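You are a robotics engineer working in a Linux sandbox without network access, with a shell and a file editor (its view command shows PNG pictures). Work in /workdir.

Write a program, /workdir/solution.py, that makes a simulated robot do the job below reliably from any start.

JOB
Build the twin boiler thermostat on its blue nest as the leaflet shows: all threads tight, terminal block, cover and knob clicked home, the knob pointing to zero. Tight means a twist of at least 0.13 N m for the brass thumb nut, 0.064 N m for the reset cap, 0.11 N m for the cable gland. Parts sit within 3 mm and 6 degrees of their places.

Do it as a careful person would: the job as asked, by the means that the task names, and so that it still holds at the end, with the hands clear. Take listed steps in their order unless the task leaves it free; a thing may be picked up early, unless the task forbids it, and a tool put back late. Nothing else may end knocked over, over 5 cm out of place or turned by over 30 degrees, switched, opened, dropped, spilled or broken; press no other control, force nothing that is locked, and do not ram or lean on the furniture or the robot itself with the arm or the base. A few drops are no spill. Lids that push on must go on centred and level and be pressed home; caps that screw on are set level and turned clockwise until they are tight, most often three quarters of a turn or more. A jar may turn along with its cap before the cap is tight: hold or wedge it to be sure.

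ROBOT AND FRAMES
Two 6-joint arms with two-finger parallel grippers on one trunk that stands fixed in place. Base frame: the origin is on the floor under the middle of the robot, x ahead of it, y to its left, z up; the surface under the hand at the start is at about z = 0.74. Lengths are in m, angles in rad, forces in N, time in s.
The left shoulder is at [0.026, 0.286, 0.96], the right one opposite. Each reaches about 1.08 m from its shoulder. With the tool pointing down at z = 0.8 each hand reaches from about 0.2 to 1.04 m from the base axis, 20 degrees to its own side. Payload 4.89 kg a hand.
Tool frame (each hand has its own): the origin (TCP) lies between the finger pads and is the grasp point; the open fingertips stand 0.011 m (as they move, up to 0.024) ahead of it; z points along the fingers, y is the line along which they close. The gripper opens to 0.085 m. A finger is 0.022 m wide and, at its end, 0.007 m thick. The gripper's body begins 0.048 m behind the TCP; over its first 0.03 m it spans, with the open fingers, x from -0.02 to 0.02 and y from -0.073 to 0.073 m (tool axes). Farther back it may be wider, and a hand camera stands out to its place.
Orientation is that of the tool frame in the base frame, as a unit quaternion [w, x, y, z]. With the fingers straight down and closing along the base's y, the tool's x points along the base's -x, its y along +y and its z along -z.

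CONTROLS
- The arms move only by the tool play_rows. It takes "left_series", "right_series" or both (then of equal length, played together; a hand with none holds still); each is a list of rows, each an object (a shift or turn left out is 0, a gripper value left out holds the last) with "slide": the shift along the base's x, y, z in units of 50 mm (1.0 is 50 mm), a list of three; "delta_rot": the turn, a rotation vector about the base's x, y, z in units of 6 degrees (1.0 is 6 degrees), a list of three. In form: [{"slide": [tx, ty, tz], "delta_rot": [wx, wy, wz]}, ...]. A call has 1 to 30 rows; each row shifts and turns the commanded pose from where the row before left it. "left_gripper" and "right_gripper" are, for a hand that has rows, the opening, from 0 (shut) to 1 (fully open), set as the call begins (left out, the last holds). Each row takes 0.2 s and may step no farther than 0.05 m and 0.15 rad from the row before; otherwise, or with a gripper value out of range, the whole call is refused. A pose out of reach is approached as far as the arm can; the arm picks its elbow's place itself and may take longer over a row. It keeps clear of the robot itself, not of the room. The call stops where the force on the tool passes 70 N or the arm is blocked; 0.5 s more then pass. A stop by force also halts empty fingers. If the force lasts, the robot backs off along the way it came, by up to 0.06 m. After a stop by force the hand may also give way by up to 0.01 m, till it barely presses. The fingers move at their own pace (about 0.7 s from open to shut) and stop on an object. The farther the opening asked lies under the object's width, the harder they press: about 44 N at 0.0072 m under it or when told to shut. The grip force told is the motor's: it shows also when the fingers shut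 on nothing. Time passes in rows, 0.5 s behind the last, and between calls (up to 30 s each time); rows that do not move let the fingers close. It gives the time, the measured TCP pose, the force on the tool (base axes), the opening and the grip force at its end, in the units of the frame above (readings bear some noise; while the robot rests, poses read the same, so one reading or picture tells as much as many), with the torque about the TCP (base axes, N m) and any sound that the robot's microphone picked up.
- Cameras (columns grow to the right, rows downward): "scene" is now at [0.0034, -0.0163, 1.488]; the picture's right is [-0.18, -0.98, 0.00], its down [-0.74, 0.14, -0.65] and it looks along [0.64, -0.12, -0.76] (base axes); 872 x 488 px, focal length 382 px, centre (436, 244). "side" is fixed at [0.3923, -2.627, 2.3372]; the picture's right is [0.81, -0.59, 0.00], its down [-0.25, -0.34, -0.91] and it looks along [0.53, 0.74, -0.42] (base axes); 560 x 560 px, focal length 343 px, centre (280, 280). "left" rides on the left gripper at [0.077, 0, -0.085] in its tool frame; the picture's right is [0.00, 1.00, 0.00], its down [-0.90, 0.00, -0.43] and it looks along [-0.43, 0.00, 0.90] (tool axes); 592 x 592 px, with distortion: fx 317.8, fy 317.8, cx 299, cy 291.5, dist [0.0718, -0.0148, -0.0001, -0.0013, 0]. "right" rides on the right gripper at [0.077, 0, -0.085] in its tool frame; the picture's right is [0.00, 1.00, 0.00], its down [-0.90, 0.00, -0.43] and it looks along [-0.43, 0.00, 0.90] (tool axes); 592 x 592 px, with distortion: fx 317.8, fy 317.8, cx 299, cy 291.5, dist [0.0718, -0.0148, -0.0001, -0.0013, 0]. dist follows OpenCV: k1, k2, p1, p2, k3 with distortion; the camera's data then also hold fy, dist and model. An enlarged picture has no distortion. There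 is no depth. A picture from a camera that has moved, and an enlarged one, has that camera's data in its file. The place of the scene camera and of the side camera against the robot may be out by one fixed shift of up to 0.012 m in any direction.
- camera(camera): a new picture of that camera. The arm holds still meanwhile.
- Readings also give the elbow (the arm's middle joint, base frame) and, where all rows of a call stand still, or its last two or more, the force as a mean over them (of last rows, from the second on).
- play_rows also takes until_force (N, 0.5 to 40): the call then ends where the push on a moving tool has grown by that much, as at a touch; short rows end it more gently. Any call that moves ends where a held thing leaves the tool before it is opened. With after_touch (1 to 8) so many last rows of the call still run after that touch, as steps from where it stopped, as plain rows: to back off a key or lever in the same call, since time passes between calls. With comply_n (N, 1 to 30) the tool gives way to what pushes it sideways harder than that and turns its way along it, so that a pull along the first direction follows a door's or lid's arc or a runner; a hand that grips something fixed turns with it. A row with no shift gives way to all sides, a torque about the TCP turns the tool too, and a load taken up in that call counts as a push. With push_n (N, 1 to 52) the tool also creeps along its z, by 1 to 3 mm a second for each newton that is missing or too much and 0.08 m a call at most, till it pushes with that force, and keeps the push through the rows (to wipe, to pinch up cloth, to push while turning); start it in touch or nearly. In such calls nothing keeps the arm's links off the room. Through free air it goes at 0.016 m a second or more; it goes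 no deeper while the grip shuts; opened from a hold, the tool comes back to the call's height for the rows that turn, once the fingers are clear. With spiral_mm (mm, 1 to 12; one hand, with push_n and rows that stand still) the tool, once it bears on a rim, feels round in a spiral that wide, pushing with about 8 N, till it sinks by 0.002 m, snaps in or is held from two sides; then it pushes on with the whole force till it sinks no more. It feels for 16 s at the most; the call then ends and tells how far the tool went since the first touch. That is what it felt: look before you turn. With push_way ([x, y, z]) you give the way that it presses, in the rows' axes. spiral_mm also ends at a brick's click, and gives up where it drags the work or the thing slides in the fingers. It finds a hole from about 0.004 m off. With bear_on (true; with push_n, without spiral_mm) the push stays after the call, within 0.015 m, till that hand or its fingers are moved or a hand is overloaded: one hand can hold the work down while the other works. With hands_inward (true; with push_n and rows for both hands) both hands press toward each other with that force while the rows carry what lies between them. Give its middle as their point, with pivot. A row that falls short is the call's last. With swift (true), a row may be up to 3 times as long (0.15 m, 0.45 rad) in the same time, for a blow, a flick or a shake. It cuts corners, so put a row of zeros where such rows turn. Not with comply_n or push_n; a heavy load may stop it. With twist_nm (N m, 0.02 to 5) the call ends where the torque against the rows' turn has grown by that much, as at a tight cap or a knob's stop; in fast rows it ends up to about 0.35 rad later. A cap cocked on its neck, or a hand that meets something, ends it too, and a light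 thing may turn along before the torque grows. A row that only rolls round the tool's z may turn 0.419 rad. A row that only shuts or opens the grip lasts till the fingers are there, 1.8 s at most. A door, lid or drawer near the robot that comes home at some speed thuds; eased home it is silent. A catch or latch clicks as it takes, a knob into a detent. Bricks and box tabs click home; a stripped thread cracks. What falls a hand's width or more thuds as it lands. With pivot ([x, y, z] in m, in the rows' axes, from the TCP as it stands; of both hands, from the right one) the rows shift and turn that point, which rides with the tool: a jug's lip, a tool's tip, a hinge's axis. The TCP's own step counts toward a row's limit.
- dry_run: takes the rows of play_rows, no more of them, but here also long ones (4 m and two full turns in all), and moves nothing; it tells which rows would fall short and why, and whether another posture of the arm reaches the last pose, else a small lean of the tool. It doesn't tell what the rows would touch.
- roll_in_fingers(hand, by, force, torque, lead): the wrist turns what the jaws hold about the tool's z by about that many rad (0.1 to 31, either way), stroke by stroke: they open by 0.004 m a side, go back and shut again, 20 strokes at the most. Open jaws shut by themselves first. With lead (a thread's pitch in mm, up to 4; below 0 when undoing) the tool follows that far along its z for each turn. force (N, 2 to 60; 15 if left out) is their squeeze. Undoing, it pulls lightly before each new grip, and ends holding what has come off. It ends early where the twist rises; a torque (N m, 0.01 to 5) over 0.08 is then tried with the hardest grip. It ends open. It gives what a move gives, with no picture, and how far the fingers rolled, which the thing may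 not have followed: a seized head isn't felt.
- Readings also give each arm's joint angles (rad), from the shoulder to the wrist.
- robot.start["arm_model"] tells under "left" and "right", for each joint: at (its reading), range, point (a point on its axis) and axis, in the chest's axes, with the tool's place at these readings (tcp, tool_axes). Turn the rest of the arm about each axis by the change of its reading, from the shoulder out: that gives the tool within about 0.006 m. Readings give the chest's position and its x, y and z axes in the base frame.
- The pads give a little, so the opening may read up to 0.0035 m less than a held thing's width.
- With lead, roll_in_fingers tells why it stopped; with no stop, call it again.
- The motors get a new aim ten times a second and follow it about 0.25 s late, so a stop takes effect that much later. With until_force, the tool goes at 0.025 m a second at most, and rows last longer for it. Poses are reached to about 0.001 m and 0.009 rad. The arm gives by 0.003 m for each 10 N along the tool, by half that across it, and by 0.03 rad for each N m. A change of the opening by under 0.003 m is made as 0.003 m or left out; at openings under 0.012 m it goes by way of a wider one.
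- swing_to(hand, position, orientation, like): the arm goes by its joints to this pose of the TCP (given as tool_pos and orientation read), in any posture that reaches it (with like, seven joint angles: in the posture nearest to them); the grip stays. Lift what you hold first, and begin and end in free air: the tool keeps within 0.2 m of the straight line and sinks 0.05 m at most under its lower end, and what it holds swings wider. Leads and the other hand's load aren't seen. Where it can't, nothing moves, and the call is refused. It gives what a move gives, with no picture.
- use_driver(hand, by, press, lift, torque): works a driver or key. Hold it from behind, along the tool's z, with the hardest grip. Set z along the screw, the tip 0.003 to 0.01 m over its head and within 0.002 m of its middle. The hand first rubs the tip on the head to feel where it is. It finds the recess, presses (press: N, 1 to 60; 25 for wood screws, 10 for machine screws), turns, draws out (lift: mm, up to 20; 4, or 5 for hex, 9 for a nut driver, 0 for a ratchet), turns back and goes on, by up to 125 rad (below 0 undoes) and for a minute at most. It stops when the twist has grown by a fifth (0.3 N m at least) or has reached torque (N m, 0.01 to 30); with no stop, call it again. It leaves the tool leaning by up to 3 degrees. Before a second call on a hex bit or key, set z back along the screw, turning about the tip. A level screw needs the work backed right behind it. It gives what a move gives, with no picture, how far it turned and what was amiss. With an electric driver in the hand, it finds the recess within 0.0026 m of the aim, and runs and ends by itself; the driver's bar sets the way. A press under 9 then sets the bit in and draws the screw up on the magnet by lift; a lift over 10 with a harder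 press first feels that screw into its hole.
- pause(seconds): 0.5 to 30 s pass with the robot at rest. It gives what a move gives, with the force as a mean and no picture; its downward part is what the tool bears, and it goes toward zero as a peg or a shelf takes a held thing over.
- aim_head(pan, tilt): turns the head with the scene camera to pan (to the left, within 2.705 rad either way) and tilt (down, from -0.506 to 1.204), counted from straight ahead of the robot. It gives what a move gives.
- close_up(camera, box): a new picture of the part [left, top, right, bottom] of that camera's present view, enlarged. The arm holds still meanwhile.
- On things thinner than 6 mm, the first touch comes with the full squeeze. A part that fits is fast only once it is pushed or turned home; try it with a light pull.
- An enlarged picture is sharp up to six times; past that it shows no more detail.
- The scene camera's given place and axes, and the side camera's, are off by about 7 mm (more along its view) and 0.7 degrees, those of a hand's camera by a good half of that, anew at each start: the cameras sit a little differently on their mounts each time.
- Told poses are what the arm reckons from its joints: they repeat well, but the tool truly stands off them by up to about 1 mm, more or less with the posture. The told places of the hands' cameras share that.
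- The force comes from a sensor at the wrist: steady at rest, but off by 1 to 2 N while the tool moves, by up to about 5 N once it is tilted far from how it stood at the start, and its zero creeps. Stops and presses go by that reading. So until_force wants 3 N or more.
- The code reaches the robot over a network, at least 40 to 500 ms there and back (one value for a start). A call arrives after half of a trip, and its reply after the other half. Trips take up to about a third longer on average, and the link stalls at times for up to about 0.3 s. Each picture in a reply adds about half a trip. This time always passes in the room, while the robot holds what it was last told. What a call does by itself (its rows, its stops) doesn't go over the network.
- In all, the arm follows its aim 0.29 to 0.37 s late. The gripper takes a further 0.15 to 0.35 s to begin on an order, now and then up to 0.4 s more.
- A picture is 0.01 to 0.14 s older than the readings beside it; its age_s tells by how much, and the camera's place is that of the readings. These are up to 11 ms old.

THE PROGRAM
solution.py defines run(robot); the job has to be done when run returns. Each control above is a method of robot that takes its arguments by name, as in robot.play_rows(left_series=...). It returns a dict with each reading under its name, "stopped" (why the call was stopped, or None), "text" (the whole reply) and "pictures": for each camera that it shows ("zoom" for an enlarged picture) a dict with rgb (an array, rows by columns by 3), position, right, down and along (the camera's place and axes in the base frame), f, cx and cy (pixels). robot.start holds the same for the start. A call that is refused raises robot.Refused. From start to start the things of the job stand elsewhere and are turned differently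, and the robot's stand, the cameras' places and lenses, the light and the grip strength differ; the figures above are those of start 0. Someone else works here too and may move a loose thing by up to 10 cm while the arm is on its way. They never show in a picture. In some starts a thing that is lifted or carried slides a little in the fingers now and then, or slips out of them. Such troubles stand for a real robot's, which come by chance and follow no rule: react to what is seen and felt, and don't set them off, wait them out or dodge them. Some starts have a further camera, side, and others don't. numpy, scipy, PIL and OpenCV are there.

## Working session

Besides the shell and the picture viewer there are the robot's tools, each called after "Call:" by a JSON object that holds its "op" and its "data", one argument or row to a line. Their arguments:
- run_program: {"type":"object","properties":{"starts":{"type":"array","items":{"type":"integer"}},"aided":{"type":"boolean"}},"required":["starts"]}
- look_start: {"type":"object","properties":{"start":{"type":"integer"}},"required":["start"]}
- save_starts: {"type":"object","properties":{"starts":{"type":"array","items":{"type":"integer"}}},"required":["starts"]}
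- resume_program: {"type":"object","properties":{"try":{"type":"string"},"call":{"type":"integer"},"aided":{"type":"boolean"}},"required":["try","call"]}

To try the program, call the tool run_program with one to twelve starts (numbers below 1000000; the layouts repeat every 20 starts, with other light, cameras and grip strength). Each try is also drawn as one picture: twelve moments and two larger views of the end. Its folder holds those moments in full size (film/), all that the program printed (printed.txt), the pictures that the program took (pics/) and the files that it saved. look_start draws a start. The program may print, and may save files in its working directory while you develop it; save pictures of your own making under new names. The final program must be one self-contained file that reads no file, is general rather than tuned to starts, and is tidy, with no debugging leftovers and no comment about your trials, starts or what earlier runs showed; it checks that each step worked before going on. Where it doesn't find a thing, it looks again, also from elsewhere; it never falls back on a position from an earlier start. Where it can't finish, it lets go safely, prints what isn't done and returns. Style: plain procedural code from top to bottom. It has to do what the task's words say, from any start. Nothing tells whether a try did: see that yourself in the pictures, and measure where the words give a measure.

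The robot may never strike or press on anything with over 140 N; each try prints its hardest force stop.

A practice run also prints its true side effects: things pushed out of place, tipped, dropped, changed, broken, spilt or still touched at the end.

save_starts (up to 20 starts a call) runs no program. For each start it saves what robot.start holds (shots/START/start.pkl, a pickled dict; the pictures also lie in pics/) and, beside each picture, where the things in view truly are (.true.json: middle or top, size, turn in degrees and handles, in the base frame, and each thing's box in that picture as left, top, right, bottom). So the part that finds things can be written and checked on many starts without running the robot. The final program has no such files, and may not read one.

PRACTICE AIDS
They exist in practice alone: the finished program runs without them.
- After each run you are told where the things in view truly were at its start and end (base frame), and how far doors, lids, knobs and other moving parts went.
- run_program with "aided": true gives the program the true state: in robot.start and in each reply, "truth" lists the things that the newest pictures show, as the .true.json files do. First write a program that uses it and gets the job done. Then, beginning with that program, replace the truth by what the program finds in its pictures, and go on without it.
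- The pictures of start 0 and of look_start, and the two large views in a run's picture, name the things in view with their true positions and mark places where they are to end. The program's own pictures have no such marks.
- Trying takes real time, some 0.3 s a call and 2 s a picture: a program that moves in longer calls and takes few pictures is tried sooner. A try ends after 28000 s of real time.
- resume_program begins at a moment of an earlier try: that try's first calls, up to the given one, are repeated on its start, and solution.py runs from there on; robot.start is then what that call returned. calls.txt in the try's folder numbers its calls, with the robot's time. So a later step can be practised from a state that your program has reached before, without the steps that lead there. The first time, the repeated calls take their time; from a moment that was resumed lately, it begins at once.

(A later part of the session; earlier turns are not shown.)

```bash
cd /workdir; cat src/70_handle.py src/80_job.py
```

```text
# ---------------------------------------------------------------- taking a part


def part_picture(hand, kind, pose, margin=6 * MM):
    return picture_of(hand, apply(pose, kind.model.corners), margin)


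def picture_in_hand(part):
    """A picture of the held part, as taken in the frame of the tool."""
    view = part_picture(part.hand, part.kind, tool(part.hand) @ part.in_hand)
    return SimpleNamespace(**{**vars(view), 'told': CAMERA_MOUNT, 'blockers': [(view.blockers[0][0], np.eye(4))]})


def traced(part, view, others):
    """The held part's model with the edges that face this camera, and with those that the picture shows on it as well."""
    model, local = part.kind.model, inverse(eye_pose(view)) @ part.in_hand
    eye, tensor = inverse(local)[:3, 3], gradients(view.rgb, 1.5)
    own, skin = facing_edges(model, eye), model.skin[dot(model.normals, eye - model.skin) > 0]
    own = own[unblocked(view, model, part.in_hand, model.points[own], [])]
    samples = apply(local, skin[unblocked(view, model, part.in_hand, skin, others)])
    if min(len(samples), len(own)) < 20:
        return model
    strength = np.sqrt(tensor[..., 2])
    rows, columns = np.nonzero(strength > 10)
    slope = np.arctan2(tensor[rows, columns, 1], tensor[rows, columns, 0]) / 2
    uv, normals = np.column_stack([columns, rows]), np.column_stack([np.cos(slope), np.sin(slope)])
    beside = [strength[tuple(np.clip(np.round(uv + side * normals), 0, len(strength) - 1).astype(int).T[::-1])] for side in (-1, 1)]
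    distance, nearest = cKDTree(pixels(view, samples)).query(uv)
    depth = samples[nearest, 2:]
    points, lengths = apply(inverse(local), np.column_stack([(uv - view.centre) / view.f, np.ones(len(uv))]) * depth), depth[:, 0] / view.f
    keep = np.flatnonzero((strength[rows, columns] >= np.maximum(*beside)) & (distance * lengths < 0.9 * model.step)
                          & (np.abs(apply(part.in_hand, points)[:, 1]) < (part.width / 2 - 1) * MM))
    stride = len(keep) // 600 + 1
    keep = keep[::stride]
    points = np.concatenate([model.points[own], points[keep]])
    return SimpleNamespace(**{
        **vars(model), 'points': points, 'faces': np.tile(unit(eye - points)[:, None], (1, 2, 1)), 'sharp': np.ones(len(points), bool),
        'tangents': np.concatenate([model.tangents[own], np.cross(UP, normals[keep] @ np.eye(2, 3)) @ local[:3, :3]]),
        'weights': np.concatenate([model.weights[own], stride * lengths[keep] / model.step]), 'radii': 0 * model.radii, 'templates': {}})


def holding(part):
    return -4 < finger_gap(part.hand) - part.width < 1.5


def slid_poses(part, view, pads, sideways):
    """The held part's pose as it was, and those that the picture suggests if it has sunk along the z of pads or swung about its y."""
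    arm = np.linalg.norm(apply(part.in_hand, part.kind.model.corners) - pads[:3, 3], axis=1).max()
    pitches, chosen = 8 * np.sinh(np.arange(-14, 15) / 8) * np.clip(MM / arm, 0.012, 0.04), [part.in_hand]
    poses = [pads @ frame(turn([0, pitch, 0]), (side * MM, 0, fall * MM)) @ inverse(pads) @ part.in_hand
             for pitch in pitches for fall in range(-4, 9) for side in range(-sideways, sideways + 1)]
    for pose in ranked(part.trace, poses, [view], 0.7 * MM)[:60]:
        if len(chosen) < 4 and all(apart(part.kind, pose, other) > 1.2 * MM for other in chosen):
            chosen.append(pose)
    return chosen


def look_in_hand(part):
    """Measure where the held part now sits between the fingers. Tells whether it was found there."""
    if not holding(part):
        return False
    view, fits = picture_in_hand(part), []
    pads = frame(aligning(UP, -(view.tool[2, :3] + part.traced_at[2, :3]) * [1, 0, 1]), (0, 0, (fingertip(part.width) - 3) * MM))
    sideways = min(round(3 * angle(view.tool[2, :3], part.traced_at[2, :3])), 2)
    spread = [(0.15 + 0.3 * sideways) * MM, 0.4 * MM, MM, 0.01, 0.03, 0.01]
    for pose in slid_poses(part, view, pads, sideways):
        motion, score = fit_group([(part.trace, pose)], pads, [view], (1.4 if fits else 0.7) * MM, spread)
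        change = inverse(pads) @ motion @ pose @ inverse(part.in_hand) @ pads
        unlikely = np.abs(change[:3, 3]) @ [14, 4, 4] + 0.25 * abs(change[0, 2])
        fits.append(((0.92 if fits else 1) * score - unlikely, score, motion @ pose))
    _, score, pose = max(fits, key=lambda fit: fit[0])
    if score > 0.28 and apart(part.kind, pose, part.in_hand) > 0.6 * MM:
        part.in_hand = pose
        part.trace, part.traced_at = traced(part, view, []), view.tool
    return score > 0.28


def feel_to(hand, goal, force=6.0, step=0.005):
    """Go straight to goal unless something is met. Tells whether nothing was."""
    return move(hand, goal, step, until_force=force)


def withdraw(hand, way, distance, first=0.0):
    """Back a hand away, slowly at first unless a longer first step is given."""
    start = tool(hand)
    steps = np.concatenate([[0.003, 0.008, 0.017], np.arange(0.03, distance, 0.02), [distance]])
    return play(hand, [shifted(start, way * k) for k in steps[(steps >= first) & (steps <= distance)]])


def close_in(part, plan, grip, views):
    """Bring the open fingers around a part, with a last look on the way, and close them. Tells whether they hold it."""
    hand, back, before = plan.hand, -plan.take[:3, 2], part.pose
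    if not move(hand, shifted(before @ grip, back * 0.05), 0.025) or not feel_to(hand, shifted(before @ grip, back * 0.015)):
        return False
    last = part_picture(hand, part.kind, part.pose)
    if in_sight(part, last) and not all(relocate(part, some, 1.4 * MM, 0.33) for some in ([last], [*views, last])):
        return False
    if not feel_to(hand, part.pose @ grip, step=0.004):
        return False
    set_gap(hand, 0)
    return holding(part)


def take(part, plan):
    """Look at a part, grip it as planned and lift it. Tells whether it is in the hand."""
    kind, hand, gap, back = part.kind, plan.hand, plan.gap, -plan.take[:3, 2]
    grip, planned, part.hand, part.width = inverse(part.pose) @ plan.take, part.pose, hand, plan.width
    entry = clear_pose(hand, plan.take, back, gap, 0.06)
    if entry is None or not travel(hand, entry, gap):
        part.shunned.append((hand, plan.take))
        return False
    views = [part_picture(hand, kind, part.pose, 10 * MM)]
    if (in_sight(part, views[0]) or not part.misses) and not relocate(part, views, 3 * MM, 0.35 if part.misses else 0.45, roam=True):
        lose(part)
        return False
    if apart(kind, planned, part.pose) > 3 * MM:
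        return False
    if not close_in(part, plan, grip, views):
        set_gap(hand, gap)
        withdraw(hand, back, max((entry - tool(hand))[:3, 3] @ back, 0.02))
        part.shunned.append((hand, plan.take))
        lose(part)
        return False
    cell.held, part.in_hand = part, inverse(tool(hand)) @ part.pose
    part.shunned, part.misses, part.stuck, part.touched = [], 0, 0, cell.reading['t']
    view = picture_in_hand(part)
    others = [(model, inverse(view.tool) @ pose) for model, pose in obstacles()]
    part.in_hand, _ = refit(kind, part.in_hand, [view], 2.5 * MM, [0.0005, 0.002, 0.0002, 0.01, 0.01, 0.05], others)
    part.trace = traced(part, view, others)
    part.traced_at, part.gripped = view.tool, part.in_hand
    return withdraw(hand, plan.way, 0.07 if plan.way[2] > 0.99 else 0.12)


def push_clear(part):
    """Push a part along the bench, out of a place where it can't be gripped."""
    plan = plan_push(part, obstacles(part))
    if plan and travel(plan.hand, plan.entry, 0):
        if feel_to(plan.hand, plan.start):
            feel_to(plan.hand, shifted(plan.start, plan.shift), 10)
            part.pose, part.pushed = shifted(part.pose, plan.shift), plan.shift
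        withdraw(plan.hand, -plan.start[:3, 2], np.linalg.norm((plan.entry - plan.start)[:3, 3]))


# ---------------------------------------------------------------- making a part fast

ROLL_LIMIT = 2.85


def wrist_roll(hand):
    return posture(hand, tool(hand)[None])[0][0, 5]


def wrist_twist(hand):
    """The torque against a clockwise turn about the tool's z."""
    return -tool(hand)[:3, 2] @ cell.reading[hand + '_wrist_torque']


def spin(hand, by, rest=0, **options):
    """Roll the tool about its z, then let it rest for so many rows. Gives the turns that it made."""
    start, before, count = tool(hand), wrist_roll(hand), int(abs(by) / 0.41) + 1
    play(hand, [start @ at(yaw=by * min(k + 1, count) / count) for k in range(count + rest)], **options)
    return (wrist_roll(hand) - before) / (2 * np.pi)


def regrip(part, roll, place):
    """Open the fingers, roll them round the part and grip it again with the tool at place. Gives the twist while open."""
    hand = part.hand
    set_gap(hand, part.width + 5.5)
    spin(hand, roll - wrist_roll(hand))
    idle = wrist_twist(hand)
    play(hand, [frame(tool(hand)[:3, :3], place)] * 3, part.width - 8)
    return idle


def tighten(part, place, least):
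    """Turn the part on in small steps until the twist is well over least, unless it turns freely. Gives the highest twist."""
    idle, highest = regrip(part, min(wrist_roll(part.hand), 1.0), place), 0.0
    for step in range(26):
        spin(part.hand, 0.06, rest=2)
        highest = max(highest, wrist_twist(part.hand) - idle)
        if highest > least + 0.045 or step > 7 and highest < 0.05:
            break
    return highest


def screw_down(part):
    """Turn the held part down its thread, stroke by stroke, and tighten it. If that fails, take it off again and say so."""
    hand, (turns, pitch, least) = part.hand, THREADS[part.kind.name]
    start, turned = tool(hand)[:3, 3], 0.0
    for _ in range(2 * turns + 2):
        turned += spin(hand, ROLL_LIMIT - wrist_roll(hand), twist_nm=0.09)
        place = start - min(turned, turns) * pitch * MM * UP
        if cell.reading['stopped'] or turned > turns:
            highest = tighten(part, place - 1.5 * MM * UP * (part.kind.name == 'nut'), least)
            if highest > 0.6 * least and turned > 0.6 * turns:
                highest = highest if highest > 1.1 * least else tighten(part, place - 2.5 * MM * UP, least)
                cell.doubts += [f'a {part.kind.name} took a twist of only {highest:.3f} N m'] * int(highest < least)
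                return True
            if highest > least:
                break
        regrip(part, -ROLL_LIMIT, place)
        if not holding(part):
            return False
    order('roll_in_fingers', hand=hand, by=-min(2 * np.pi * (turned + 1), 31), force=40, lead=-pitch)
    set_gap(hand, 0)
    return False


def clicked():
    return any('snap' in sound or 'click' in sound for sound in cell.sounds)


def press_on(part, place):
    """Press on top of a part that is not held, with the fingers shut."""
    hand, top = part.hand, part.pose[2, 3] + (71.2 * MM if part.kind.name == 'cover' else part.kind.model.high[2])
    touch = frame(tool(hand)[:3, :3], (*place[:2], top + fingertip(0) * MM))
    if travel(hand, shifted(touch, 0.03 * UP), 0) and not feel_to(hand, shifted(touch, -0.004 * UP), step=0.004):
        play(hand, [tool(hand)] * 12, push_n=50)
    withdraw(hand, UP, 0.07, 0.03)


# ---------------------------------------------------------------- putting a part down


def base_picture(hand, part, wanted):
    """A picture of what lies around the place where a part is wanted."""
    reach = 0.8 * min(part.kind.model.radius + 0.04, 0.1)
    corners = reach * np.array(list(product((-1, 1), (-1, 1), (0,)))) @ cell.nest[:3, :3].T
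    return picture_of(hand, apply(wanted, part.kind.model.middle) + corners, 0.01)


def lookout(part, wanted, things):
    """A pose above the place where the held part is wanted from which the camera sees past the part."""
    points = points_near(things, wanted[:3, 3], part.kind.model.radius + 0.03)[::20]
    for side in (0, 0.05, -0.05, 0.09, -0.09, 0.13, -0.13, 0):
        pose = clear_pose(part.hand, wanted @ inverse(part.in_hand) @ frame(pos=(0, side, 0)), UP, part.width)
        if pose is not None:
            back = inverse(pose @ part.in_hand)
            if not len(points) or hidden(part.kind.model, apply(back, points), apply(back @ pose, CAMERA_MOUNT[:3, 3])).mean() < 0.3:
                break
    return pose


def hover_height(model, pose, things):
    """How far above this pose a part is still 5 mm from the things that it goes onto."""
    points = points_near(things, apply(pose, model.middle), model.radius + 0.1)
    for height in np.arange(0.1, 0.008, -0.001):
        if clearance(model, apply(inverse(shifted(pose, height * UP)), points), 6 * MM).min(initial=1) < 5 * MM:
            return height + MM
    return 0.008


def sits_askew(part, plan):
    """Whether the held part has slid so far between the fingers that it is better gripped anew than put as planned."""
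    goal, swung = plan.wanted @ inverse(part.in_hand), angle(part.in_hand[:3, 2], part.gripped[:3, 2])
    slide, points = apart(part.kind, part.in_hand, part.gripped), points_near(obstacles(), goal[:3, 3], 0.2)
    if not plan.target.base or slide < MM or part.slides > 2:
        return False
    if plan.target.seat and (part.kind.name in THREADS or part.kind.name in CLICKS):
        return slide > 1.5 * MM or swung > 0.04
    return swung > 0.11 or room_for_gripper(goal[None], part.width + 6, part.width + 3, points)[0] < 0.3


def bring(part, plan):
    """Carry the held part to just above its place and line it up. Gives the pose that it is to have there, or None."""
    hand, wanted, things = part.hand, plan.wanted, base_things(plan.target.base)
    pose = lookout(part, wanted, things)
    if pose is None or not travel(hand, pose):
        return None
    views, height = [], hover_height(part.kind.model, wanted, things)
    for closer in (True, False):
        if not look_in_hand(part):
            return None
        if sits_askew(part, plan):
            part.slides += 1
            return None
        if things:
            views.append(base_picture(hand, part, wanted))
            motion, score = fit_group(things, frame(pos=plan.wanted[:3, 3]), views, 2.5 * MM, [0.002, 0.002, 0.0001, 0.0005, 0.0005, 0.01])
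            wanted = motion @ plan.wanted
            if plan.target.seat and score < 0.2:
                return None
        goal = shifted(wanted @ inverse(part.in_hand), height * UP)
        if closer and not (travel(hand, shifted(goal, 0.015 * UP)) and feel_to(hand, goal)):
            return None
    return wanted if move(hand, goal) else None


def height_over(part, wanted):
    return (tool(part.hand)[2, 3] - (wanted @ inverse(part.in_hand))[2, 3]) / MM


def insert(part, wanted, plan):
    """Let the held part down into its place, feeling for the way in if it catches. Tells whether it went in."""
    hand, name = part.hand, part.kind.name if plan.target.seat else None
    proud = THREADS[name][0] * THREADS[name][1] if name in THREADS else CLICKS.get(name, 0)
    caught, jammed = (1.7, 5) if name in THREADS else (1.3, 1.6) if name == 'bezel' else (2.2, 2.5)
    feel_to(hand, shifted(wanted @ inverse(part.in_hand), -(0.007 + plan.target.drop) * UP), 8 if plan.target.base else 4, 0.0035)
    if not plan.target.base or not holding(part):
        return holding(part) and height_over(part, wanted) < 6
    if height_over(part, wanted) > proud + caught or part.jams:
        play(hand, [tool(hand)] * 3, push_n=10, spiral_mm=4, push_way=[0, 0, -1])
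    return holding(part) and (-4 - plan.target.drop / MM < height_over(part, wanted) < proud + jammed or name in CLICKS and clicked())


def let_go(part):
    """Open the fingers and draw them away from the part."""
    hand, pressing = part.hand, abs(cell.reading[part.hand + '_ft_force'][2]) > 6
    part.pose, cell.held = tool(hand) @ part.in_hand, None
    set_gap(hand, part.width + 6)
    withdraw(hand, -tool(hand)[:3, 2], 0.07, 0.03 if pressing else 0)


def stayed(part, wanted, exactly):
    """Look whether a part that was let go lies where it was wanted: exactly, or else thereabouts."""
    for again in (False, True):
        part.pose = wanted
        views = pictures_around(apply(wanted, part.kind.model.middle), max(part.kind.model.radius, 0.05)) if again \
            else [part_picture(part.hand, part.kind, wanted, (10 if exactly else 20) * MM)]
        if relocate(part, views, 3 * MM, 0.33 if again and exactly else 0.45, roam=not exactly) \
                and not (exactly and apart(part.kind, part.pose, wanted) > (3 + again) * MM):
            return True
    return False


def put(part, plan):
    """Set the held part down as planned, make it fast if this is its seat, and look whether it stayed there."""
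    hand, name = part.hand, part.kind.name if plan.target.seat else None
    for _ in range(2):
        wanted, cell.sounds = bring(part, plan), []
        if wanted is None:
            return False
        if insert(part, wanted, plan):
            break
        part.jams += 1
        withdraw(hand, UP, 0.03 + max(part.kind.model.high[2], 0.01))
    else:
        return False
    if name in THREADS and not screw_down(part):
        part.jams += 1
        withdraw(hand, UP, 0.05)
        return False
    if name in CLICKS:
        play(hand, [tool(hand)] * 10, push_n=35)
    let_go(part)
    if name in CLICKS and not clicked():
        press_on(part, apply(wanted, [-12 * MM * (name == 'cover'), 0, 0]))
    fast = name in THREADS or name in CLICKS and clicked()
    if not stayed(part, plan.target.fall @ shifted(wanted, -plan.target.drop * UP), plan.target.base is not None):
        if not fast:
            part.tumbled = True
            lose(part)
            return False
        cell.doubts.append(f'the {name} is fast, but was not seen in its place')
    if name in CLICKS and not fast:
        part.presses += 1
        if part.presses < 3:
            return False
        cell.doubts.append(f'the {name} was not heard to click')
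    if plan.target.seat:
        part.pose, part.seated = plan.wanted, True
    return True


def set_aside(part):
    """Free the hand of a part that could not be put where it was wanted, or note that it has fallen."""
    hand = part.hand
    set_gap(hand, 0)
    plan = holding(part) and plan_for_held(part, obstacles())
    if plan:
        put(part, plan)
    if cell.held is None:
        return
    if finger_gap(hand) > 2:
        for spot in free_spots(obstacles()):
            goal = frame(tool(hand)[:3, :3], spot)
            above = clear_pose(hand, goal, UP, part.width)
            if above is not None and travel(hand, above):
                feel_to(hand, goal, 5)
                break
    let_go(part)
    part.tumbled = True
    lose(part)


# ---------------------------------------------------------------- the job


def move_away(part, place):
    things = obstacles(part)
    return plan_move(part, ways_aside(part, place, things), things)


def next_move(parts, seat):
    """The part to move next, and how: first what lies on the nest, then one of these parts, else what hems them in."""
    for other in loose_parts():
        plan = not any(other is part for part in parts[:1]) and on_nest(other) and move_away(other, cell.nest[:3, 3])
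        if plan:
            return other, plan
    for part in parts:
        plan = plan_move(part, ways_to_seat(part, seat, obstacles(part)), obstacles(part))
        if plan:
            return part, plan
    points = apply(parts[0].pose, parts[0].kind.model.cloud[::5])
    others = [other for other in loose_parts() if other is not parts[0]]
    gaps = [clearance(other.kind.model, apply(inverse(other.pose), points), 0.07).min() for other in others]
    for i in np.argsort(gaps)[:np.sum(np.array(gaps) < 0.07)]:
        plan = move_away(others[i], points.mean(axis=0))
        if plan:
            return others[i], plan
    return None, None


def build_in(kind, seat):
    """Do one step of the leaflet. Tells whether a part of this kind now sits in that seat."""
    wanted, searches = [part for part in cell.parts if part.kind is kind and not part.seated], 0
    for _ in range(24):
        for part in cell.parts:
            if part.pose is None and part.last is not None:
                look_for(part)
        parts = sorted([part for part in wanted if part.pose is not None], key=lambda part: (base_of(part) is None, -part.touched))
        for part in parts if kind.name not in THREADS and kind.name not in CLICKS else ():
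            if apart(kind, part.pose, seat) < 2 * MM:
                part.pose, part.seated = seat, True
                return True
        part, plan = next_move(parts, seat) if parts else (None, None)
        if plan is None:
            searches += 1
            if searches > 6:
                return False
            if parts:
                if parts[0].stuck:
                    push_clear(parts[0])
                parts[0].stuck = min(parts[0].stuck + 1, 2)
                lose(parts[0])
            look_for((parts or wanted)[0])
        elif take(part, plan) and put(part, plan) and part.seated:
            return True
        if cell.held is not None:
            set_aside(cell.held)
    return False


def run(robot):
    cell.robot, cell.reading, done = robot, dict(robot.start), 0
    try:
        if not survey_bench():
            print('The nest was not found.')
        while cell.parts and done < len(STEPS) and build_in(KINDS[STEPS[done][0]], cell.nest @ ON_NEST @ STEPS[done][1]):
            done += 1
    except robot.Refused as refusal:
        print('The robot refused a call:', refusal)
        if cell.held is not None:
            set_aside(cell.held)
    travel(cell.working, park_pose(cell.working))
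    if done < len(STEPS):
        print('Not done:', ', '.join(name for name, _ in STEPS[done:]))
    for doubt in cell.doubts:
        print('Not sure to be done:', doubt)
    if done == len(STEPS) and not cell.doubts:
        print('The thermostat is built.')
```

```bash
cd /workdir; cat src/65_look.py src/25_kinds.py; cat dev/harness.py
```

```text
# ---------------------------------------------------------------- keeping track of the parts

OUTLOOKS = {0: [(x, 20) for x in (-400, -150, 100, 350)], 90: [(x, -40) for x in (330, 0, -350)],
            180: [(x, 20) for x in (-400, -150, 100, 350)]}


def new_part(kind):
    """last: where it was, while its pose is unknown. shunned: grasps that failed. touched: when it was last handled."""
    return SimpleNamespace(kind=kind, pose=None, last=None, seated=False, tumbled=False, shunned=[], pushed=np.zeros(3),
                           misses=0, stuck=0, slides=0, jams=0, presses=0, touched=0.0)


def loose_parts():
    return [part for part in cell.parts if part.pose is not None and not part.seated]


def lose(part):
    """Give up on where a part was thought to be."""
    part.last, part.pose = part.pose, None
    part.misses += 1


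def refit(kind, pose, views, reach, spread, others=()):
    """As fit_pose, but a round part keeps its roll."""
    new, score = fit_pose(kind.model, pose, views, reach, spread, others)
    return (frame(aligning(pose[:3, 2], new[:3, 2]) @ pose[:3, :3], new[:3, 3]) if kind.round else new), score


def settled(kind, pose, others):
    """The pose set exactly on one of the part's sides if it lies that way on the bench, and whether that is a flat face."""
    model, now = kind.model, pose[2, :3]
    side = nearest_side(kind, pose)
    up = np.append(side[0] * unit(now[:2]), side[2]) if kind.round else side
    leeway = min(0.1, 1.2 * MM / model.radius) * (1 + 1.5 * (gap_to(model, pose, others) > 2 * MM))
    if apply(pose, model.corners)[:, 2].min() > cell.table + 1.8 * MM or angle(up, now) > leeway:
        return pose, False
    middle = apply(pose, model.middle)
    pose = on_bench(model, pose[:3, :3] @ aligning(up, now), np.append(middle[:2], cell.table))
    return pose, np.abs(side[2] if kind.round else side).max() > 0.9999


def fitted(part, pose, views, reach):
    """How well the pictures bear out that a part lies about like this, and its pose as refined on them."""
    kind, others = part.kind, obstacles(part)
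    pose, flat = settled(kind, pose, others)
    height, tilt = 0.0001 if flat or base_of(part) else 0.001, 0.002 if flat else 0.04
    pose, score = refit(kind, pose, views, reach, [0.003, 0.003, height, tilt, tilt, 0.08], others)
    likely = (score > 0.6 or colour_score(kind, pose, views, others) > 0.15) and not known_already(kind, pose, others)
    return score * likely, pose


def nudged(part, views):
    """The pose that suits the pictures best, of those that a part has after it was pushed or has rolled a little."""
    model, middle = part.kind.model, frame(pos=apply(part.pose, part.kind.model.middle))
    step, views = np.clip(model.radius / 12, MM, 2 * MM), [unexplained(view, obstacles(part)) for view in views]
    poses = [middle @ at(yaw=k * 1.5 * step / model.radius) @ inverse(middle) @ part.pose for k in range(-10, 11)]
    return ranked(model, poses, views, step, square_of_shifts(0.02, step))[0]


def relocate(part, views, reach, least, roam=False):
    """Fit a part to new pictures where it was last seen; with roam, also flipped or a little way off. Tells whether it is there."""
    best, pose = fitted(part, part.pose, views, reach)
    flips = [*part.kind.flips[1:] * (not part.kind.round), *[UPSIDE_DOWN] * (part.tumbled and part.kind.name not in REVERSIBLE)]
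    guesses = [flipped(part.kind, part.pose, flip) for flip in flips if flip.any()] if roam else []
    for guess in guesses + ([nudged(part, views)] if roam and best < 0.62 else []):
        score, other = fitted(part, guess, views, reach)
        if score - 0.07 > best:
            best, pose = score - 0.07, other
    if best > least:
        part.pose = pose
    return best > least


def in_sight(part, view):
    """Whether a fair share of a part shows in this picture, past the things around it."""
    shown, whole = (len(sampled_skin(view, part.kind.model, part.pose, others)[0]) for others in (obstacles(part), []))
    return shown > 0.3 * whole


def outlook(hand, target, distance, heading, slant=32):
    """A viewpoint onto target, with the heading against the nest's x; angles in degrees."""
    heading = np.arctan2(cell.nest[1, 0], cell.nest[0, 0]) + np.radians(heading)
    return good_viewpoint(hand, target, distance, heading, np.radians(slant))


def nearest_hands(place):
    return sorted(SIDE, key=lambda hand: np.linalg.norm(place - arm_base(hand)) - 0.15 * (hand == cell.working))


def bench_pictures():
    """Pictures of the whole bench from three directions, new ones each time, and closer ones of the nest."""
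    views, swing, cell.looks = [], (0, 35, -35, 18, -18)[cell.looks % 5], cell.looks + 1
    for hand, (heading, places) in product(SIDE, OUTLOOKS.items()):
        for x, y in places:
            poses = {other: outlook(other, (cell.nest @ at(x + swing, y))[:3, 3], 0.385, heading + swing) for other in SIDE}
            able = [other for other in list(SIDE)[::1 if x < 0 else -1] if poses[other] is not None]
            if able[:1] == [hand] and travel(hand, poses[hand], FULL_GAP):
                views += [hand_picture(hand, column, 206, 158) for column in (158, 434)]
        for model, place in (cell.fixtures['nest'], cell.fixtures['rack']):
            pose = outlook(hand, apply(place, model.middle), 0.27, heading + swing, 35)
            if pose is not None and travel(hand, pose, FULL_GAP):
                views.append(picture_of(hand, apply(place, model.corners), 0.015))
                break
    return views


def pictures_around(place, radius):
    """Pictures of a part of the bench from three or four directions, new ones each time."""
    views, headings, cell.looks = [], [37 * cell.looks + turned for turned in (0, 90, 180, 270)], cell.looks + 1
    for hand in nearest_hands(place):
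        poses = {heading: outlook(hand, place, 0.19 + 0.9 * radius, heading, 32 + 12 * (heading // 90 % 2))
                 for heading in headings if len(views) < 3}
        poses = [(posture(hand, pose[None])[0][0, 5], heading, pose) for heading, pose in poses.items() if pose is not None]
        for _, heading, pose in sorted(poses, key=lambda entry: entry[0]):
            if travel(hand, pose, FULL_GAP):
                views.append(picture_of(hand, [place], 1.1 * radius))
                headings.remove(heading)
    return views


def take_stock(views, low, high, wanted=None):
    """Check the loose parts that these pictures show well, and search a part of the bench for the missing ones."""
    for part in loose_parts():
        model, others = part.kind.model, obstacles(part)
        near = [view for view in views_of(model, part.pose, views)
                if len(sampled_skin(view, model, part.pose, others)[0]) > 0.2 * min(len(model.skin), 1000)]
        if len(near) > 1 and not relocate(part, near, 3 * MM, 0.33):
            lose(part)
    for part in 2 * cell.parts:
        if part.pose is None and part is not wanted:
            fit = search(part.kind, views, low, high, obstacles())
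            if fit:
                part.pose, part.last = fit.pose, None


def likely_poses(part):
    """Where a lost part may well be: in one of its holders, in the seat that is next, or where it was last."""
    name, seat = STEPS[sum(other.seated for other in cell.parts)]
    return [cell.fixtures[holder][1] @ place for holder, place in part.kind.holders] \
        + [cell.nest @ ON_NEST @ seat] * (name == part.kind.name) + [part.last] * (part.last is not None)


def look_for(part):
    """Look again for a part, however it lies: around where it was last, then over the whole bench."""
    kind, fits = part.kind, []
    for doubt, radius in zip((0, 0.04, 0.08), (0.13, 0.24, None) if part.last is not None and part.misses < 4 else (None,)):
        if radius:
            place = apply(part.last, kind.model.middle) * [1, 1, 0] + (cell.table + 0.02) * UP
            views, middle = pictures_around(place, radius), apply(inverse(cell.nest), place)[:2]
            low, high = np.maximum(middle - radius, WHOLE_BENCH[0]), np.minimum(middle + radius, WHOLE_BENCH[1])
        else:
            views, (low, high) = bench_pictures(), WHOLE_BENCH
        take_stock(views, low, high, part)
        for pose in likely_poses(part):
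            fit = len(views_of(kind.model, pose, views)) > 1 and judged(kind, pose, views, obstacles(), 4 * MM, np.inf)
            fits += [(fit.score - doubt, fit)] if fit and fit.score and fit.edges > 0.42 else []
        for anyhow in (False, True):
            if not any(fit.edges > 0.62 for _, fit in fits) or part.tumbled:
                fit = search(kind, views, low, high, obstacles(), anyhow)
                fits += [(fit.score - doubt - 0.05 * anyhow, fit)] if fit else []
        if any(fit.edges > 0.47 or fit.score > 0.75 for _, fit in fits):
            break
    part.pose, part.last = max(fits, key=lambda entry: entry[0])[1].pose if fits else None, None
    if fits:
        part.pose = settled(kind, part.pose, obstacles(part))[0]


def sight_nest():
    """Find the nest roughly with the head's camera, then with a hand's. Gives the head's picture, or None."""
    for pan in (None, 0, 0.5, -0.5):
        if pan is not None:
            travel('left', park_pose('left'))
            order('aim_head', pan=pan, tilt=0.85)
            order('camera', camera='scene')
        scene = make_view(cell.reading['pictures']['scene'], 'scene')
        nest = find_nest(scene)
        if nest is None:
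            continue
        set_nest(nest)
        for hand, heading in product(nearest_hands(nest[:3, 3]), (90, 45, 135)):
            pose = outlook(hand, nest[:3, 3], 0.45, heading)
            seen = find_nest(hand_picture(hand, 296, 200, 200)) if pose is not None and travel(hand, pose, FULL_GAP) else None
            if seen is not None and angle(seen[:3, 0], nest[:3, 0]) < 0.3 and np.linalg.norm((seen - nest)[:3, 3]) < 0.08:
                set_nest(seen)
                return scene
    return None


def survey_bench():
    """Find the nest, calibrate the hands' cameras on it, and find the leaflet and the parts. Tells whether that worked."""
    scene, views = sight_nest(), []
    if scene is None:
        return False
    for _ in range(3):
        views += bench_pictures()
        nests, bends, scores = zip(*[calibrate(hand, [view for view in views if view.camera == hand]) for hand in SIDE])
        if min(scores) > 0.35:
            break
    else:
        return False
    mean = (nests[0] + nests[1]) / 2
    set_nest(frame(turn(UP * np.arctan2(mean[1, 0], mean[0, 0])), (*mean[:2, 3], cell.table)))
    for hand, seen, bend in zip(SIDE, nests, bends):
        cell.bend[hand], cell.offset[hand] = bend, cell.nest[:3, 3] - seen[:3, 3]
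        cell.drift[hand] = cell.drift[hand] + cell.offset[hand]
        own = [view for view in views if view.camera == hand]
        for view in own:
            view.told = shifted(view.told, cell.offset[hand])
        balance(hand, own)
    cell.walls = [(LEAFLET, find_leaflet([*views, scene])), (BACK_PANEL, cell.nest)]
    cell.parts = [new_part(kind) for kind in KINDS.values() for name, _ in STEPS if name == kind.name]
    take_stock(views, *WHOLE_BENCH)
    return True


# ---------------------------------------------------------------- what is known about each kind of part


def tilted(degrees):
    """The direction, in a round part's frame, that points up when it leans by so much."""
    return np.sin(np.radians(degrees)), 0, np.cos(np.radians(degrees))


def pinch(width, x0, x1, z0, z1, aims=(0,), place=np.eye(4), makeshift=False):
    """Two faces that the pads can press on, across the y of place; aims are places along its x.
    A makeshift one only serves to get a part out of an awkward place."""
    x, z = np.meshgrid(np.linspace(x0, x1, int((x1 - x0) / 2) + 1), np.linspace(z0, z1, int(z1 - z0) + 2))
    return SimpleNamespace(width=width, patch=np.column_stack([x.ravel(), 0 * x.ravel(), z.ravel()]), aims=aims, place=place,
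                           makeshift=makeshift)


def flatwise(z0, z1, x0, x1, y0, y1, aims=(0,)):
    """A makeshift pinch on a part's top and bottom faces."""
    return pinch(z1 - z0, x0, x1, y0, y1, aims, frame(turn([-np.pi / 2, 0, 0]), (0, 0, (z0 + z1) / 2 * MM)), True)


def kind_of(name, model, turns, mark, pinches, rests=((0, 0, 1),), lean=0.0, flips=(), stands=((0, 0, 1),), holders=(), body=None):
    """turns: in how many ways it is the same about its z.
    mark: colour, size and places of what gives it away in a picture. body: the same, for when that is hidden.
    rests, lean: how it is likely to lie. flips: turns that look much alike. stands, holders: where it can be put down."""
    marks = [(colour, size * MM, np.array(points) * MM) for colour, size, *points in filter(None, (mark, body))]
    return SimpleNamespace(name=name, model=model, round=turns == ROUND, marks=marks,
                           turns=np.array([at(yaw=2 * np.pi * i / turns) for i in range(turns)]), pinches=pinches, grasps=None,
                           rests=unit(rests), lean=lean, flips=np.radians([(0, 0, 0), *flips]), stands=unit(stands), holders=holders,
                           sides=resting_sides(model))


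ROUND, END_FOR_END = 24, [(0, 0, 180)]
ACROSS, UPRIGHT_OR_SIDE = at(yaw=np.pi / 2), [(0, 0, 1), (1, 0, 0)]
OVER_THE_RIM = [frame(turn([side * np.pi / 2, 0, 0]), (0, 0, 35.6 * MM)) for side in (-1, 1)]
KINDS = {kind.name: kind for kind in (
    kind_of('terminal', TERMINAL, 2, ('blue', 14, (0, 0, 8)),
            [pinch(40, -7, 7, 1, 14.6), pinch(16, -19, 19, 1, 14.6, (0, -14, 14), ACROSS), flatwise(0, 16.2, -4, 4, -18, 18)],
            stands=UPRIGHT_OR_SIDE),
    kind_of('cap', CAP, ROUND, ('red', 16, (0, 0, 8)), [pinch(20.8, 0, 0, 0, 15), flatwise(0, 15.4, -7, 7, -7, 7)], stands=UPRIGHT_OR_SIDE),
    kind_of('blade', BLADE, 2, ('copper', 14, (0, 0, 3)),
            [pinch(17, -22, 22, 0, 8.2, (0, -12, 12)), pinch(44, -8, 8, 0, 8.2, place=ACROSS), flatwise(0, 8.2, -22, 22, -8.5, 8.5)],
            stands=[(0, 0, 1), (0, 1, 0)]),
    kind_of('pin', PIN, ROUND, ('red', 9, (0, 0, 16)),
            [pinch(11.6, 0, 0, 13.1, 20.8), pinch(4.9, 0, 0, 2, 12, makeshift=True), flatwise(0, 20.8, 0, 0, -0.5, 0.5)],
            stands=[tilted(74), tilted(90)], holders=[('pin cups', at(0, y, 11.9)) for y in (-25, 25)]),
    kind_of('spring', SPRING, ROUND, ('green', 8, (0, 0, 7)), [pinch(9.6, 0, 0, 0, 13.3), flatwise(0, 13.3, -3.4, 3.4, -3.4, 3.4)],
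            holders=[('spring pegs', at(x, 0, 2.8)) for x in (-25, 25)]),
    kind_of('nut', NUT, ROUND, ('brass', 14, (0, 0, 5)), [pinch(19.7, 0, 0, 1.5, 10.2), flatwise(0, 10.5, -6.5, 6.5, -6.5, 6.5)],
            stands=UPRIGHT_OR_SIDE),
    kind_of('chassis', CHASSIS, 1, ('brass', 5, (48, 0, 60)),
            [pinch(42.2, -20, -4, 4, 19.5, [-12]), pinch(58, -80, 80, 0, 4, (0, -45, 45), makeshift=True),
             *[pinch(7.7, 0, 0, 25, 54, place=at(x) @ ACROSS, makeshift=True) for x in POSTS],
< truncated lines 271-283 >
...4)],
            lean=0.4, flips=END_FOR_END, stands=[(0, 0, 1), (0, 1, 0), (0, -1, 0)]),
    kind_of('sensor', SENSOR, ROUND, ('copper', 5, (0, 0, 10), (0, 0, 21), (0, 0, 32)),
            [pinch(36, 0, 0, 66.5, 72.6), pinch(6.5, 0, 0, 18, 39, makeshift=True)],
            rests=[tilted(77)], lean=1.5, stands=[tilted(76.5)], holders=[('rack', at(x, 0, 6.5)) for x in (-35, 35)],
            body=('steel', 25, (0, 0, 70))),
    kind_of('gland', GLAND, ROUND, ('white', 18, (0, 0, 17)), [pinch(22.8, 0, 0, 14, 24.3), flatwise(0, 29.1, -3, 3, -3, 3)],
            rests=[tilted(91)], lean=0.7, flips=[(0, 0, 20), (0, 0, 40)], stands=[tilted(91), (0, 0, 1)],
            holders=[('gland ring', at(0, 0, 4.7))]),
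    kind_of('knob', KNOB, 1, ('dark', 22, (0, 0, 10)),
            [*[pinch(28.3, 0, 0, 0, 20.5, place=at(yaw=yaw)) for yaw in (0, -0.6, 0.6)], flatwise(0, 21.2, -10, 10, -10, 10),
             *[pinch(29, 0, 0, 0, 20.5, place=at(yaw=yaw), makeshift=True) for yaw in (-1.2, 1.2)]],
            stands=[(0, 0, 1), (1, 0, 0), (-1, 0, 0)]),
    kind_of('bezel', BEZEL, ROUND, (None, 10, (0, 0, 4)), [pinch(44, 0, 0, 0, 7.2), flatwise(0, 7.2, -15, 15, -15, 15)],
            body=('steel', 12, (0, 19, 4), (19, 0, 4), (-19, 0, 4))))}
REVERSIBLE = ('spring', 'bezel')

# The leaflet's steps: the kind of part and its seat in the frame of the chassis, which lies on the nest's towers.
ON_NEST = at(0, 0, 72)
STEPS = [('chassis', at()),
         *[('sensor', at(x, 0, -58.5)) for x in SWITCHES],
         *[('deck', at(x, 0, 19.5)) for x in SWITCHES],
         *[('pin', at(x, 0, 17.3)) for x in SWITCHES],
         *[('blade', at(x, 0, 38)) for x in SWITCHES],
         *[('spring', at(x + 16, 0, 39.5)) for x in SWITCHES],
         ('terminal', at(71, 0, 4)),
         ('bridge', at(-12, 0, 54.2)),
         *[('nut', at(x, 0, 57.8)) for x in POSTS],
         ('cover', at(0, 0, 4)),
         ('gland', at(65, 0, 71.3)),
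         ('cap', at(12, 0, 75.2)),
         ('bezel', at(-36, 0, 75.2)),
         ('knob', at(-36, 0, 77.6, np.pi))]

# Threads: turns, pitch (mm) and the twist that counts as tight (N m). Clicks: how high (mm) the part stands before it is pressed.
THREADS = {'nut': (6, 0.8, 0.13), 'gland': (3, 1.2, 0.11), 'cap': (3, 1.0, 0.064)}
CLICKS = {'terminal': 2.6, 'cover': 0.6, 'knob': 2.8}

# ================================================================ DEV HARNESS
import os, sys, pickle, time, glob
sys.path.insert(0,'/workdir/dev')
np.set_printoptions(precision=2,suppress=True,linewidth=170)
_src=open('/workdir/dev/env.py').read(); exec(_src[_src.index('def overlay'):_src.index('def rectify')])
H=SimpleNamespace(cmd={},n=0,t=0,log=open('log.txt','w'),pic=0,start=int(os.getcwd().split('start')[-1].split('_')[0]),t0=time.time(),last=None)
os.makedirs('ov',exist_ok=True); os.makedirs('vw',exist_ok=True)
_print=print
def print(*a,**k):
    _print(*a,**k); _print(*a,file=H.log,flush=True)
def log(*a): _print(*a,file=H.log,flush=True)
_order=order
def order(name,**a):
    hh=a.get('hand') or a.get('camera') or ('left' if 'left_series' in a else 'right')
    raw=lambda:frame(Rotation.from_quat(np.roll(cell.reading[hh+'_orientation'],-1)).as_matrix(),cell.reading[hh+'_tool_pos'])
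    if hh in SIDE and hh not in H.cmd: H.cmd[hh]=raw()
    r=_order(name,**a); err=''
    if hh in SIDE:
        for row in a.get(hh+'_series',[]): H.cmd[hh]=frame(turn(np.radians(6*np.array(row.get('delta_rot',[0,0,0.]))))@H.cmd[hh][:3,:3],H.cmd[hh][:3,3]+.05*np.array(row.get('slide',[0,0,0.])))
        err=f"e{(raw()-H.cmd[hh])[:3,3]*1000}{np.degrees(rotvec(raw()[:3,:3]@H.cmd[hh][:3,:3].T))}"
        if r['stopped'] or 'push_n' in a or name=='roll_in_fingers' or np.linalg.norm((raw()-H.cmd[hh])[:3,3])>.005: H.cmd[hh]=raw(); err+='!'
        if name=='close_up': log('      pic',err)
    H.n+=1; H.t=r.get('t',H.t); H.last=r
    if name!='close_up':
        h=a.get('hand') or ('left' if 'left_series' in a else 'right')
        rest={k:(len(v) if k.endswith('series') else round(v,3) if isinstance(v,float) else v) for k,v in a.items()}
        extra={k:v for k,v in r.items() if not k.startswith(('left','right','chest','head','pictures','text','truth')) and k!='t' and v}
        p=apply(inverse(cell.nest),tool(h)[:3,3])*1000 if cell.nest is not None else 0
        log(f"    #{H.n} {H.t:.1f} {name} {rest} -> {p} F{np.array(r[h+'_ft_force']).round(1)} Tz{r[h+'_wrist_torque'][2]:.3f} gap{finger_gap(h):.1f} g{r[h+'_gripper_force']:.0f} {err}",{k:str(v)[:90] for k,v in extra.items()} or '')
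        if name!='play_rows' or 'push_n' in a or 'twist_nm' in a or 'ound' in r['text'] or ('!' in err and not r['stopped']): log('       |',' / '.join(l for l in r['text'].split('\n') if not l.startswith(('left_','right_','chest','head','t:','truth')))[:700])
    return r
MODELS={id(k.model):n for n,k in KINDS.items()}; MODELS.update({id(m):n for n,(m,_) in FIXTURES.items()})
def delta(new,old,model):
    d=(apply(new,model.middle)-apply(old,model.middle))*1000; return f"d{d} r{np.degrees(rotvec(new[:3,:3]@old[:3,:3].T))}"
def snap(tag,view,items,others=()):
    im=overlay(view,items,None,420,others,k=1,rad=9); cv2.putText(im,f'{H.n} {tag}',(3,14),0,.5,(0,255,255),1,cv2.LINE_AA)
    H.pic+=1; cv2.imwrite(f'ov/{H.n:04d}_{H.pic:04d}_{tag.split()[0]}.jpg',im,[cv2.IMWRITE_JPEG_QUALITY,85])
def dump(tag,**kw):
    def enc(x):
        if isinstance(x,SimpleNamespace) and hasattr(x,'rgb'):
            return dict(view=1,png=cv2.imencode('.jpg',x.rgb[...,::-1],[cv2.IMWRITE_JPEG_QUALITY,97,cv2.IMWRITE_JPEG_SAMPLING_FACTOR,cv2.IMWRITE_JPEG_SAMPLING_FACTOR_444])[1],f=x.f,centre=x.centre,told=x.told,camera=x.camera,blockers=enc(x.blockers),tool=getattr(x,'tool',None),gap=finger_gap(x.camera) if x.camera in SIDE else 0)
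        if isinstance(x,SimpleNamespace) and hasattr(x,'slabs'): return ('model',MODELS.get(id(x),'leaflet' if x is LEAFLET else 'panel' if x is BACK_PANEL else 'room' if x is LEAFLET_ROOM else 'gripper'))
        if isinstance(x,(list,tuple)): return [enc(y) for y in x]
        return x
    pickle.dump(dict({k:enc(v) for k,v in kw.items()},mount=dict(MOUNT_ERROR),cream=dict(CREAM),nest=cell.nest),open(f'vw/{H.n:04d}_{H.pic:04d}_{tag}.pkl','wb'))
def where(kind,pose):
    q=inverse(cell.nest)@pose; return f"{(apply(q,kind.model.middle)*1000).round(0)} up{q[2,:3].round(2)}"
def stamp(): return f"[{H.n} t{H.t:.0f} r{time.time()-H.t0:.0f}]"
def wrap():
    def deco(g):
        name=g.__name__[2:]; f=globals()[name]
        def w(*a,**k): return g(f,*a,**k)
        globals()[name]=w
    return deco
def caller(k=3): return sys._getframe(k).f_code.co_name
def parts_state(): return [{**{k:v for k,v in vars(p).items() if k!='trace'},'kind':p.kind.name} for p in cell.parts]
H.quiet=False
@wrap()
def w_refit(f,kind,pose,views,reach,spread,others=()):
    new,s=f(kind,pose,views,reach,spread,others); ride=views[-1].told is CAMERA_MOUNT
    log(f"      fit {kind.name}{' in hand' if ride else ''} v{len(views)} {delta(new,pose,kind.model)} s{s:.2f}"+(f" at {apply(new,kind.model.middle)*1000}" if ride else ''))
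    if not H.quiet:
        snap(f"{kind.name}{' hand' if ride else ''} {s:.2f}",views[-1],[(kind.model,new)],others); dump(kind.name,views=views,pose=pose,new=new,others=others,ride=ride)
    return new,s
@wrap()
def w_fit_group(f,things,pivot,views,reach,spread,others=()):
    m,s=f(things,pivot,views,reach,spread,others)
    if caller()!='fit_pose':
        log(f"      group v{len(views)} d{(apply(m,pivot[:3,3])-pivot[:3,3])*1000} r{np.degrees(rotvec(m[:3,:3]))} s{s:.2f}")
        snap(f'group {s:.2f}',views[-1],[(a,m@b) for a,b in things]); dump('group',views=views,things=things,pivot=pivot,motion=m)
    elif caller(4)=='look_in_hand': H.scores.append(s)
    return m,s
@wrap()
def w_picture_in_hand(f,part):
    H.view=f(part); return H.view
@wrap()
def w_look_in_hand(f,part):
    H.scores=[]; old,trace=part.in_hand,part.trace; H.view=None; s=f(part); pads=at(z=fingertip(part.width)-3); sh=(part.in_hand@inverse(old)@pads-pads)[:3,3]/MM
    msg=f"      in hand {part.kind.name} {s} scores {np.array(H.scores)} pads{sh} r{np.degrees(rotvec(part.in_hand[:3,:3]@old[:3,:3].T))} n{len(trace.points)}{'' if trace is not part.kind.model else ' MODEL'} gap{finger_gap(part.hand):.1f}"
    (print if not s or old is not part.in_hand else log)(msg)
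    if H.view is not None: snap(f'trace {part.kind.name} {s}',H.view,[(trace,part.in_hand)]); dump('trace',views=[H.view],kind=part.kind.name,old=old,new=part.in_hand,width=part.width)
    return s
@wrap()
def w_plan_push(f,part,things):
    m=f(part,things); print(' ',stamp(),'PUSH',part.kind.name,where(part.kind,part.pose),m and (m.hand,m.start[:3,2].round(2),(cell.nest[:3,:3].T@m.shift*1000).round())); return m
@wrap()
def w_travel(f,hand,goal,gap=None):
    n=H.n; r=f(hand,goal,gap)
    if not r: print('      travel failed',hand,caller(3),H.n-n,'calls',H.last and H.n>n and (H.last['stopped'] or H.last['text'][:160]))
    return r
@wrap()
def w_plan_move(f,part,goals,things):
    t=time.time(); m=f(part,goals,things)
    tl=lambda T:f"{np.degrees(np.arccos(min(1,-T[2,2]))):.0f}"
    if m is None: print(' ',stamp(),'NO PLAN',part.kind.name,where(part.kind,part.pose),f'{time.time()-t:.0f}s'); dump('noplan',parts=parts_state(),leaflet=cell.walls[0][1],index=[p is part for p in cell.parts].index(True))
    else: print(f"  {stamp()} {part.kind.name} {where(part.kind,part.pose)} {m.hand} w{m.width:.0f} z{apply(inverse(part.pose)@m.take,[0,0,fingertip(m.width)*MM])[2]*1000:.1f} {tl(m.take)}>{tl(m.wanted@inverse(part.pose)@m.take)} way{m.way[2]:.1f} to {'SEAT' if m.target.seat else m.target.base or where(part.kind,m.target.pose)} {time.time()-t:.0f}s")
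    return m
@wrap()
def w_take(f,part,plan):
    r=f(part,plan)
    if not r: print('   ',stamp(),'TAKE FAILED',part.kind.name,'lost' if part.pose is None else 'held' if cell.held else 'replan')
    return r
@wrap()
def w_put(f,part,plan):
    r=f(part,plan)
    if not r: print('   ',stamp(),'PUT FAILED',part.kind.name,'lost' if part.pose is None else 'held' if cell.held else 'down')
    return r
@wrap()
def w_height_over(f,part,wanted):
    h=f(part,wanted); H.heights.append(round(h,2)); return h
@wrap()
def w_insert(f,part,wanted,plan):
    H.heights=[]; n=H.n; r=f(part,wanted,plan); off=(tool(part.hand)@part.in_hand-wanted)[:2,3]*1000
    (log if r and H.n-n<2 and not plan.target.seat else print)(f"      insert {part.kind.name} {r} h{list(dict.fromkeys(map(float,H.heights)))} off{off} calls{H.n-n}"); return r
@wrap()
def w_tighten(f,part,place,least):
    n=H.n; r=f(part,place,least); print(f"      tighten {part.kind.name} {r:.3f} calls{H.n-n}"); return r
@wrap()
def w_spin(f,hand,by,rest=0,**k):
    r=f(hand,by,rest,**k)
    if 'twist_nm' in k: H.turned=getattr(H,'turned',0)+r
    return r
@wrap()
def w_screw_down(f,part):
    H.turned=0; r=f(part); print(f"      screw {part.kind.name} {r} turned {H.turned:.2f}"); return r
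@wrap()
def w_stayed(f,part,wanted,exactly):
    r=f(part,wanted,exactly); (log if r else print)(f"      stayed {part.kind.name} {r}",delta(part.pose,wanted,part.kind.model) if r else '',[s for s in cell.sounds if s]); return r
@wrap()
def w_search(f,kind,views,low,high,known,anyhow=False):
    t=time.time(); r=f(kind,views,low,high,known,anyhow)
    (log if r and not H.surveyed and r.edges>.5 else print)(f"      search {kind.name}{' anyhow' if anyhow else ''} {time.time()-t:.0f}s",f"e{r.edges:.2f} c{r.colours:.2f} {where(kind,r.pose)}" if r else None)
    if r:
        m=kind.model; v=max(views_of(m,r.pose,views),key=lambda v:len(sampled_skin(v,m,r.pose,known)[0])/len(m.skin)+share_in_view(v,m,r.pose))
        H.pic+=1; cv2.imwrite(f'ov/{H.n:04d}_{H.pic:04d}_search.jpg',overlay(v,[(m,r.pose)],1.3,420,known,rad=9),[cv2.IMWRITE_JPEG_QUALITY,85])
    return r
H.surveyed=False
@wrap()
def w_take_stock(f,views,low,high,wanted=None):
    dump('stock',views=views,low=low,high=high,parts=parts_state(),leaflet=cell.walls[0][1],wanted=wanted and wanted.kind.name,offset=dict(cell.offset))
    before=[p.pose for p in cell.parts]; H.quiet=True; f(views,low,high,wanted); H.quiet=False
    for p,b in zip(cell.parts,before):
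        if b is not None and (p.pose is None or apart(p.kind,p.pose,b)>2*MM): print('      stock:',p.kind.name,'was',where(p.kind,b),'now',p.pose is not None and where(p.kind,p.pose))
@wrap()
def w_look_for(f,part):
    print('   ',stamp(),'LOOK FOR',part.kind.name,part.last is not None and where(part.kind,part.last),'tumbled'*part.tumbled); f(part)
    print('   ',stamp(),'->',part.pose is not None and where(part.kind,part.pose))
@wrap()
def w_set_aside(f,part):
    print('   ',stamp(),'SET ASIDE',part.kind.name,f'gap{finger_gap(part.hand):.1f}'); f(part)
@wrap()
def w_press_on(f,part,place):
    print('   ',stamp(),'PRESS ON',part.kind.name); f(part,place)
@wrap()
def w_calibrate(f,hand,views):
    r=f(hand,views); print('calibrate',hand,len(views),f'{r[2]:.2f}',np.degrees(r[1]),MOUNT_ERROR[hand][:3,3]*1000,np.degrees(rotvec(MOUNT_ERROR[hand][:3,:3]))); return r
@wrap()
def w_next_move(f,parts,seat):
    checkpoint()
    if H.t>H.limit or os.path.exists('/workdir/STOP'): raise SystemExit('time guard')
    return f(parts,seat)
H.limit=2600
def checkpoint():
    st={k:v for k,v in vars(cell).items() if k not in('robot','parts','walls','fixtures','reading')}
    st['parts']=parts_state(); st['leaflet']=cell.walls[0][1]
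    os.makedirs('/workdir/keep/ck',exist_ok=True); pickle.dump((st,dict(MOUNT_ERROR),dict(CREAM),H.n),open(f'/workdir/keep/ck/{H.start}_{H.t:.2f}.pkl','wb'))
    log(f'CHECKPOINT call {H.n} t {H.t:.2f}')
def restore(robot):
    H.t=robot.start['t']
    if H.t==0: return False
    f=min(glob.glob(f'/workdir/keep/ck/{H.start}_*.pkl'),key=lambda f:abs(float(f.split('_')[-1][:-4])-H.t)); print('restore',f,H.t)
    st,m,c,H.n=pickle.load(open(f,'rb')); MOUNT_ERROR.update(m); CREAM.update(c); lf=st.pop('leaflet'); parts=st.pop('parts'); vars(cell).update(st); set_nest(cell.nest)
    cell.walls=[(LEAFLET,lf),(BACK_PANEL,cell.nest)]; cell.parts=[SimpleNamespace(**{**vars(new_part(None)),**p,'kind':KINDS[p['kind']]}) for p in parts]
    return True
def rss():
    import resource; return resource.getrusage(resource.RUSAGE_SELF).ru_maxrss//1024
@wrap()
def w_survey_bench(f):
    r=restore(cell.robot) or f(); H.skip=sum(p.seated for p in cell.parts); H.surveyed=True
    print(stamp(),'surveyed',r,'missing',[p.kind.name for p in cell.parts if p.pose is None],'rss',rss(),'nest',cell.nest[:3,3],np.degrees(rotvec(cell.nest[:3,:3]))[2].round(1)); return r
@wrap()
def w_build_in(f,kind,seat):
    if H.skip: H.skip-=1; return True
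    for _ in range(2):
        try: return f(kind,seat)
        except Exception:
            import traceback; print('EXCEPTION',traceback.format_exc())
            if cell.held is not None: set_aside(cell.held)
    return False
@wrap()
def w_run(f,robot):
    try: f(robot)
    except SystemExit as e: print('ABORT',e)
    print(stamp(),'end rss',rss())
```

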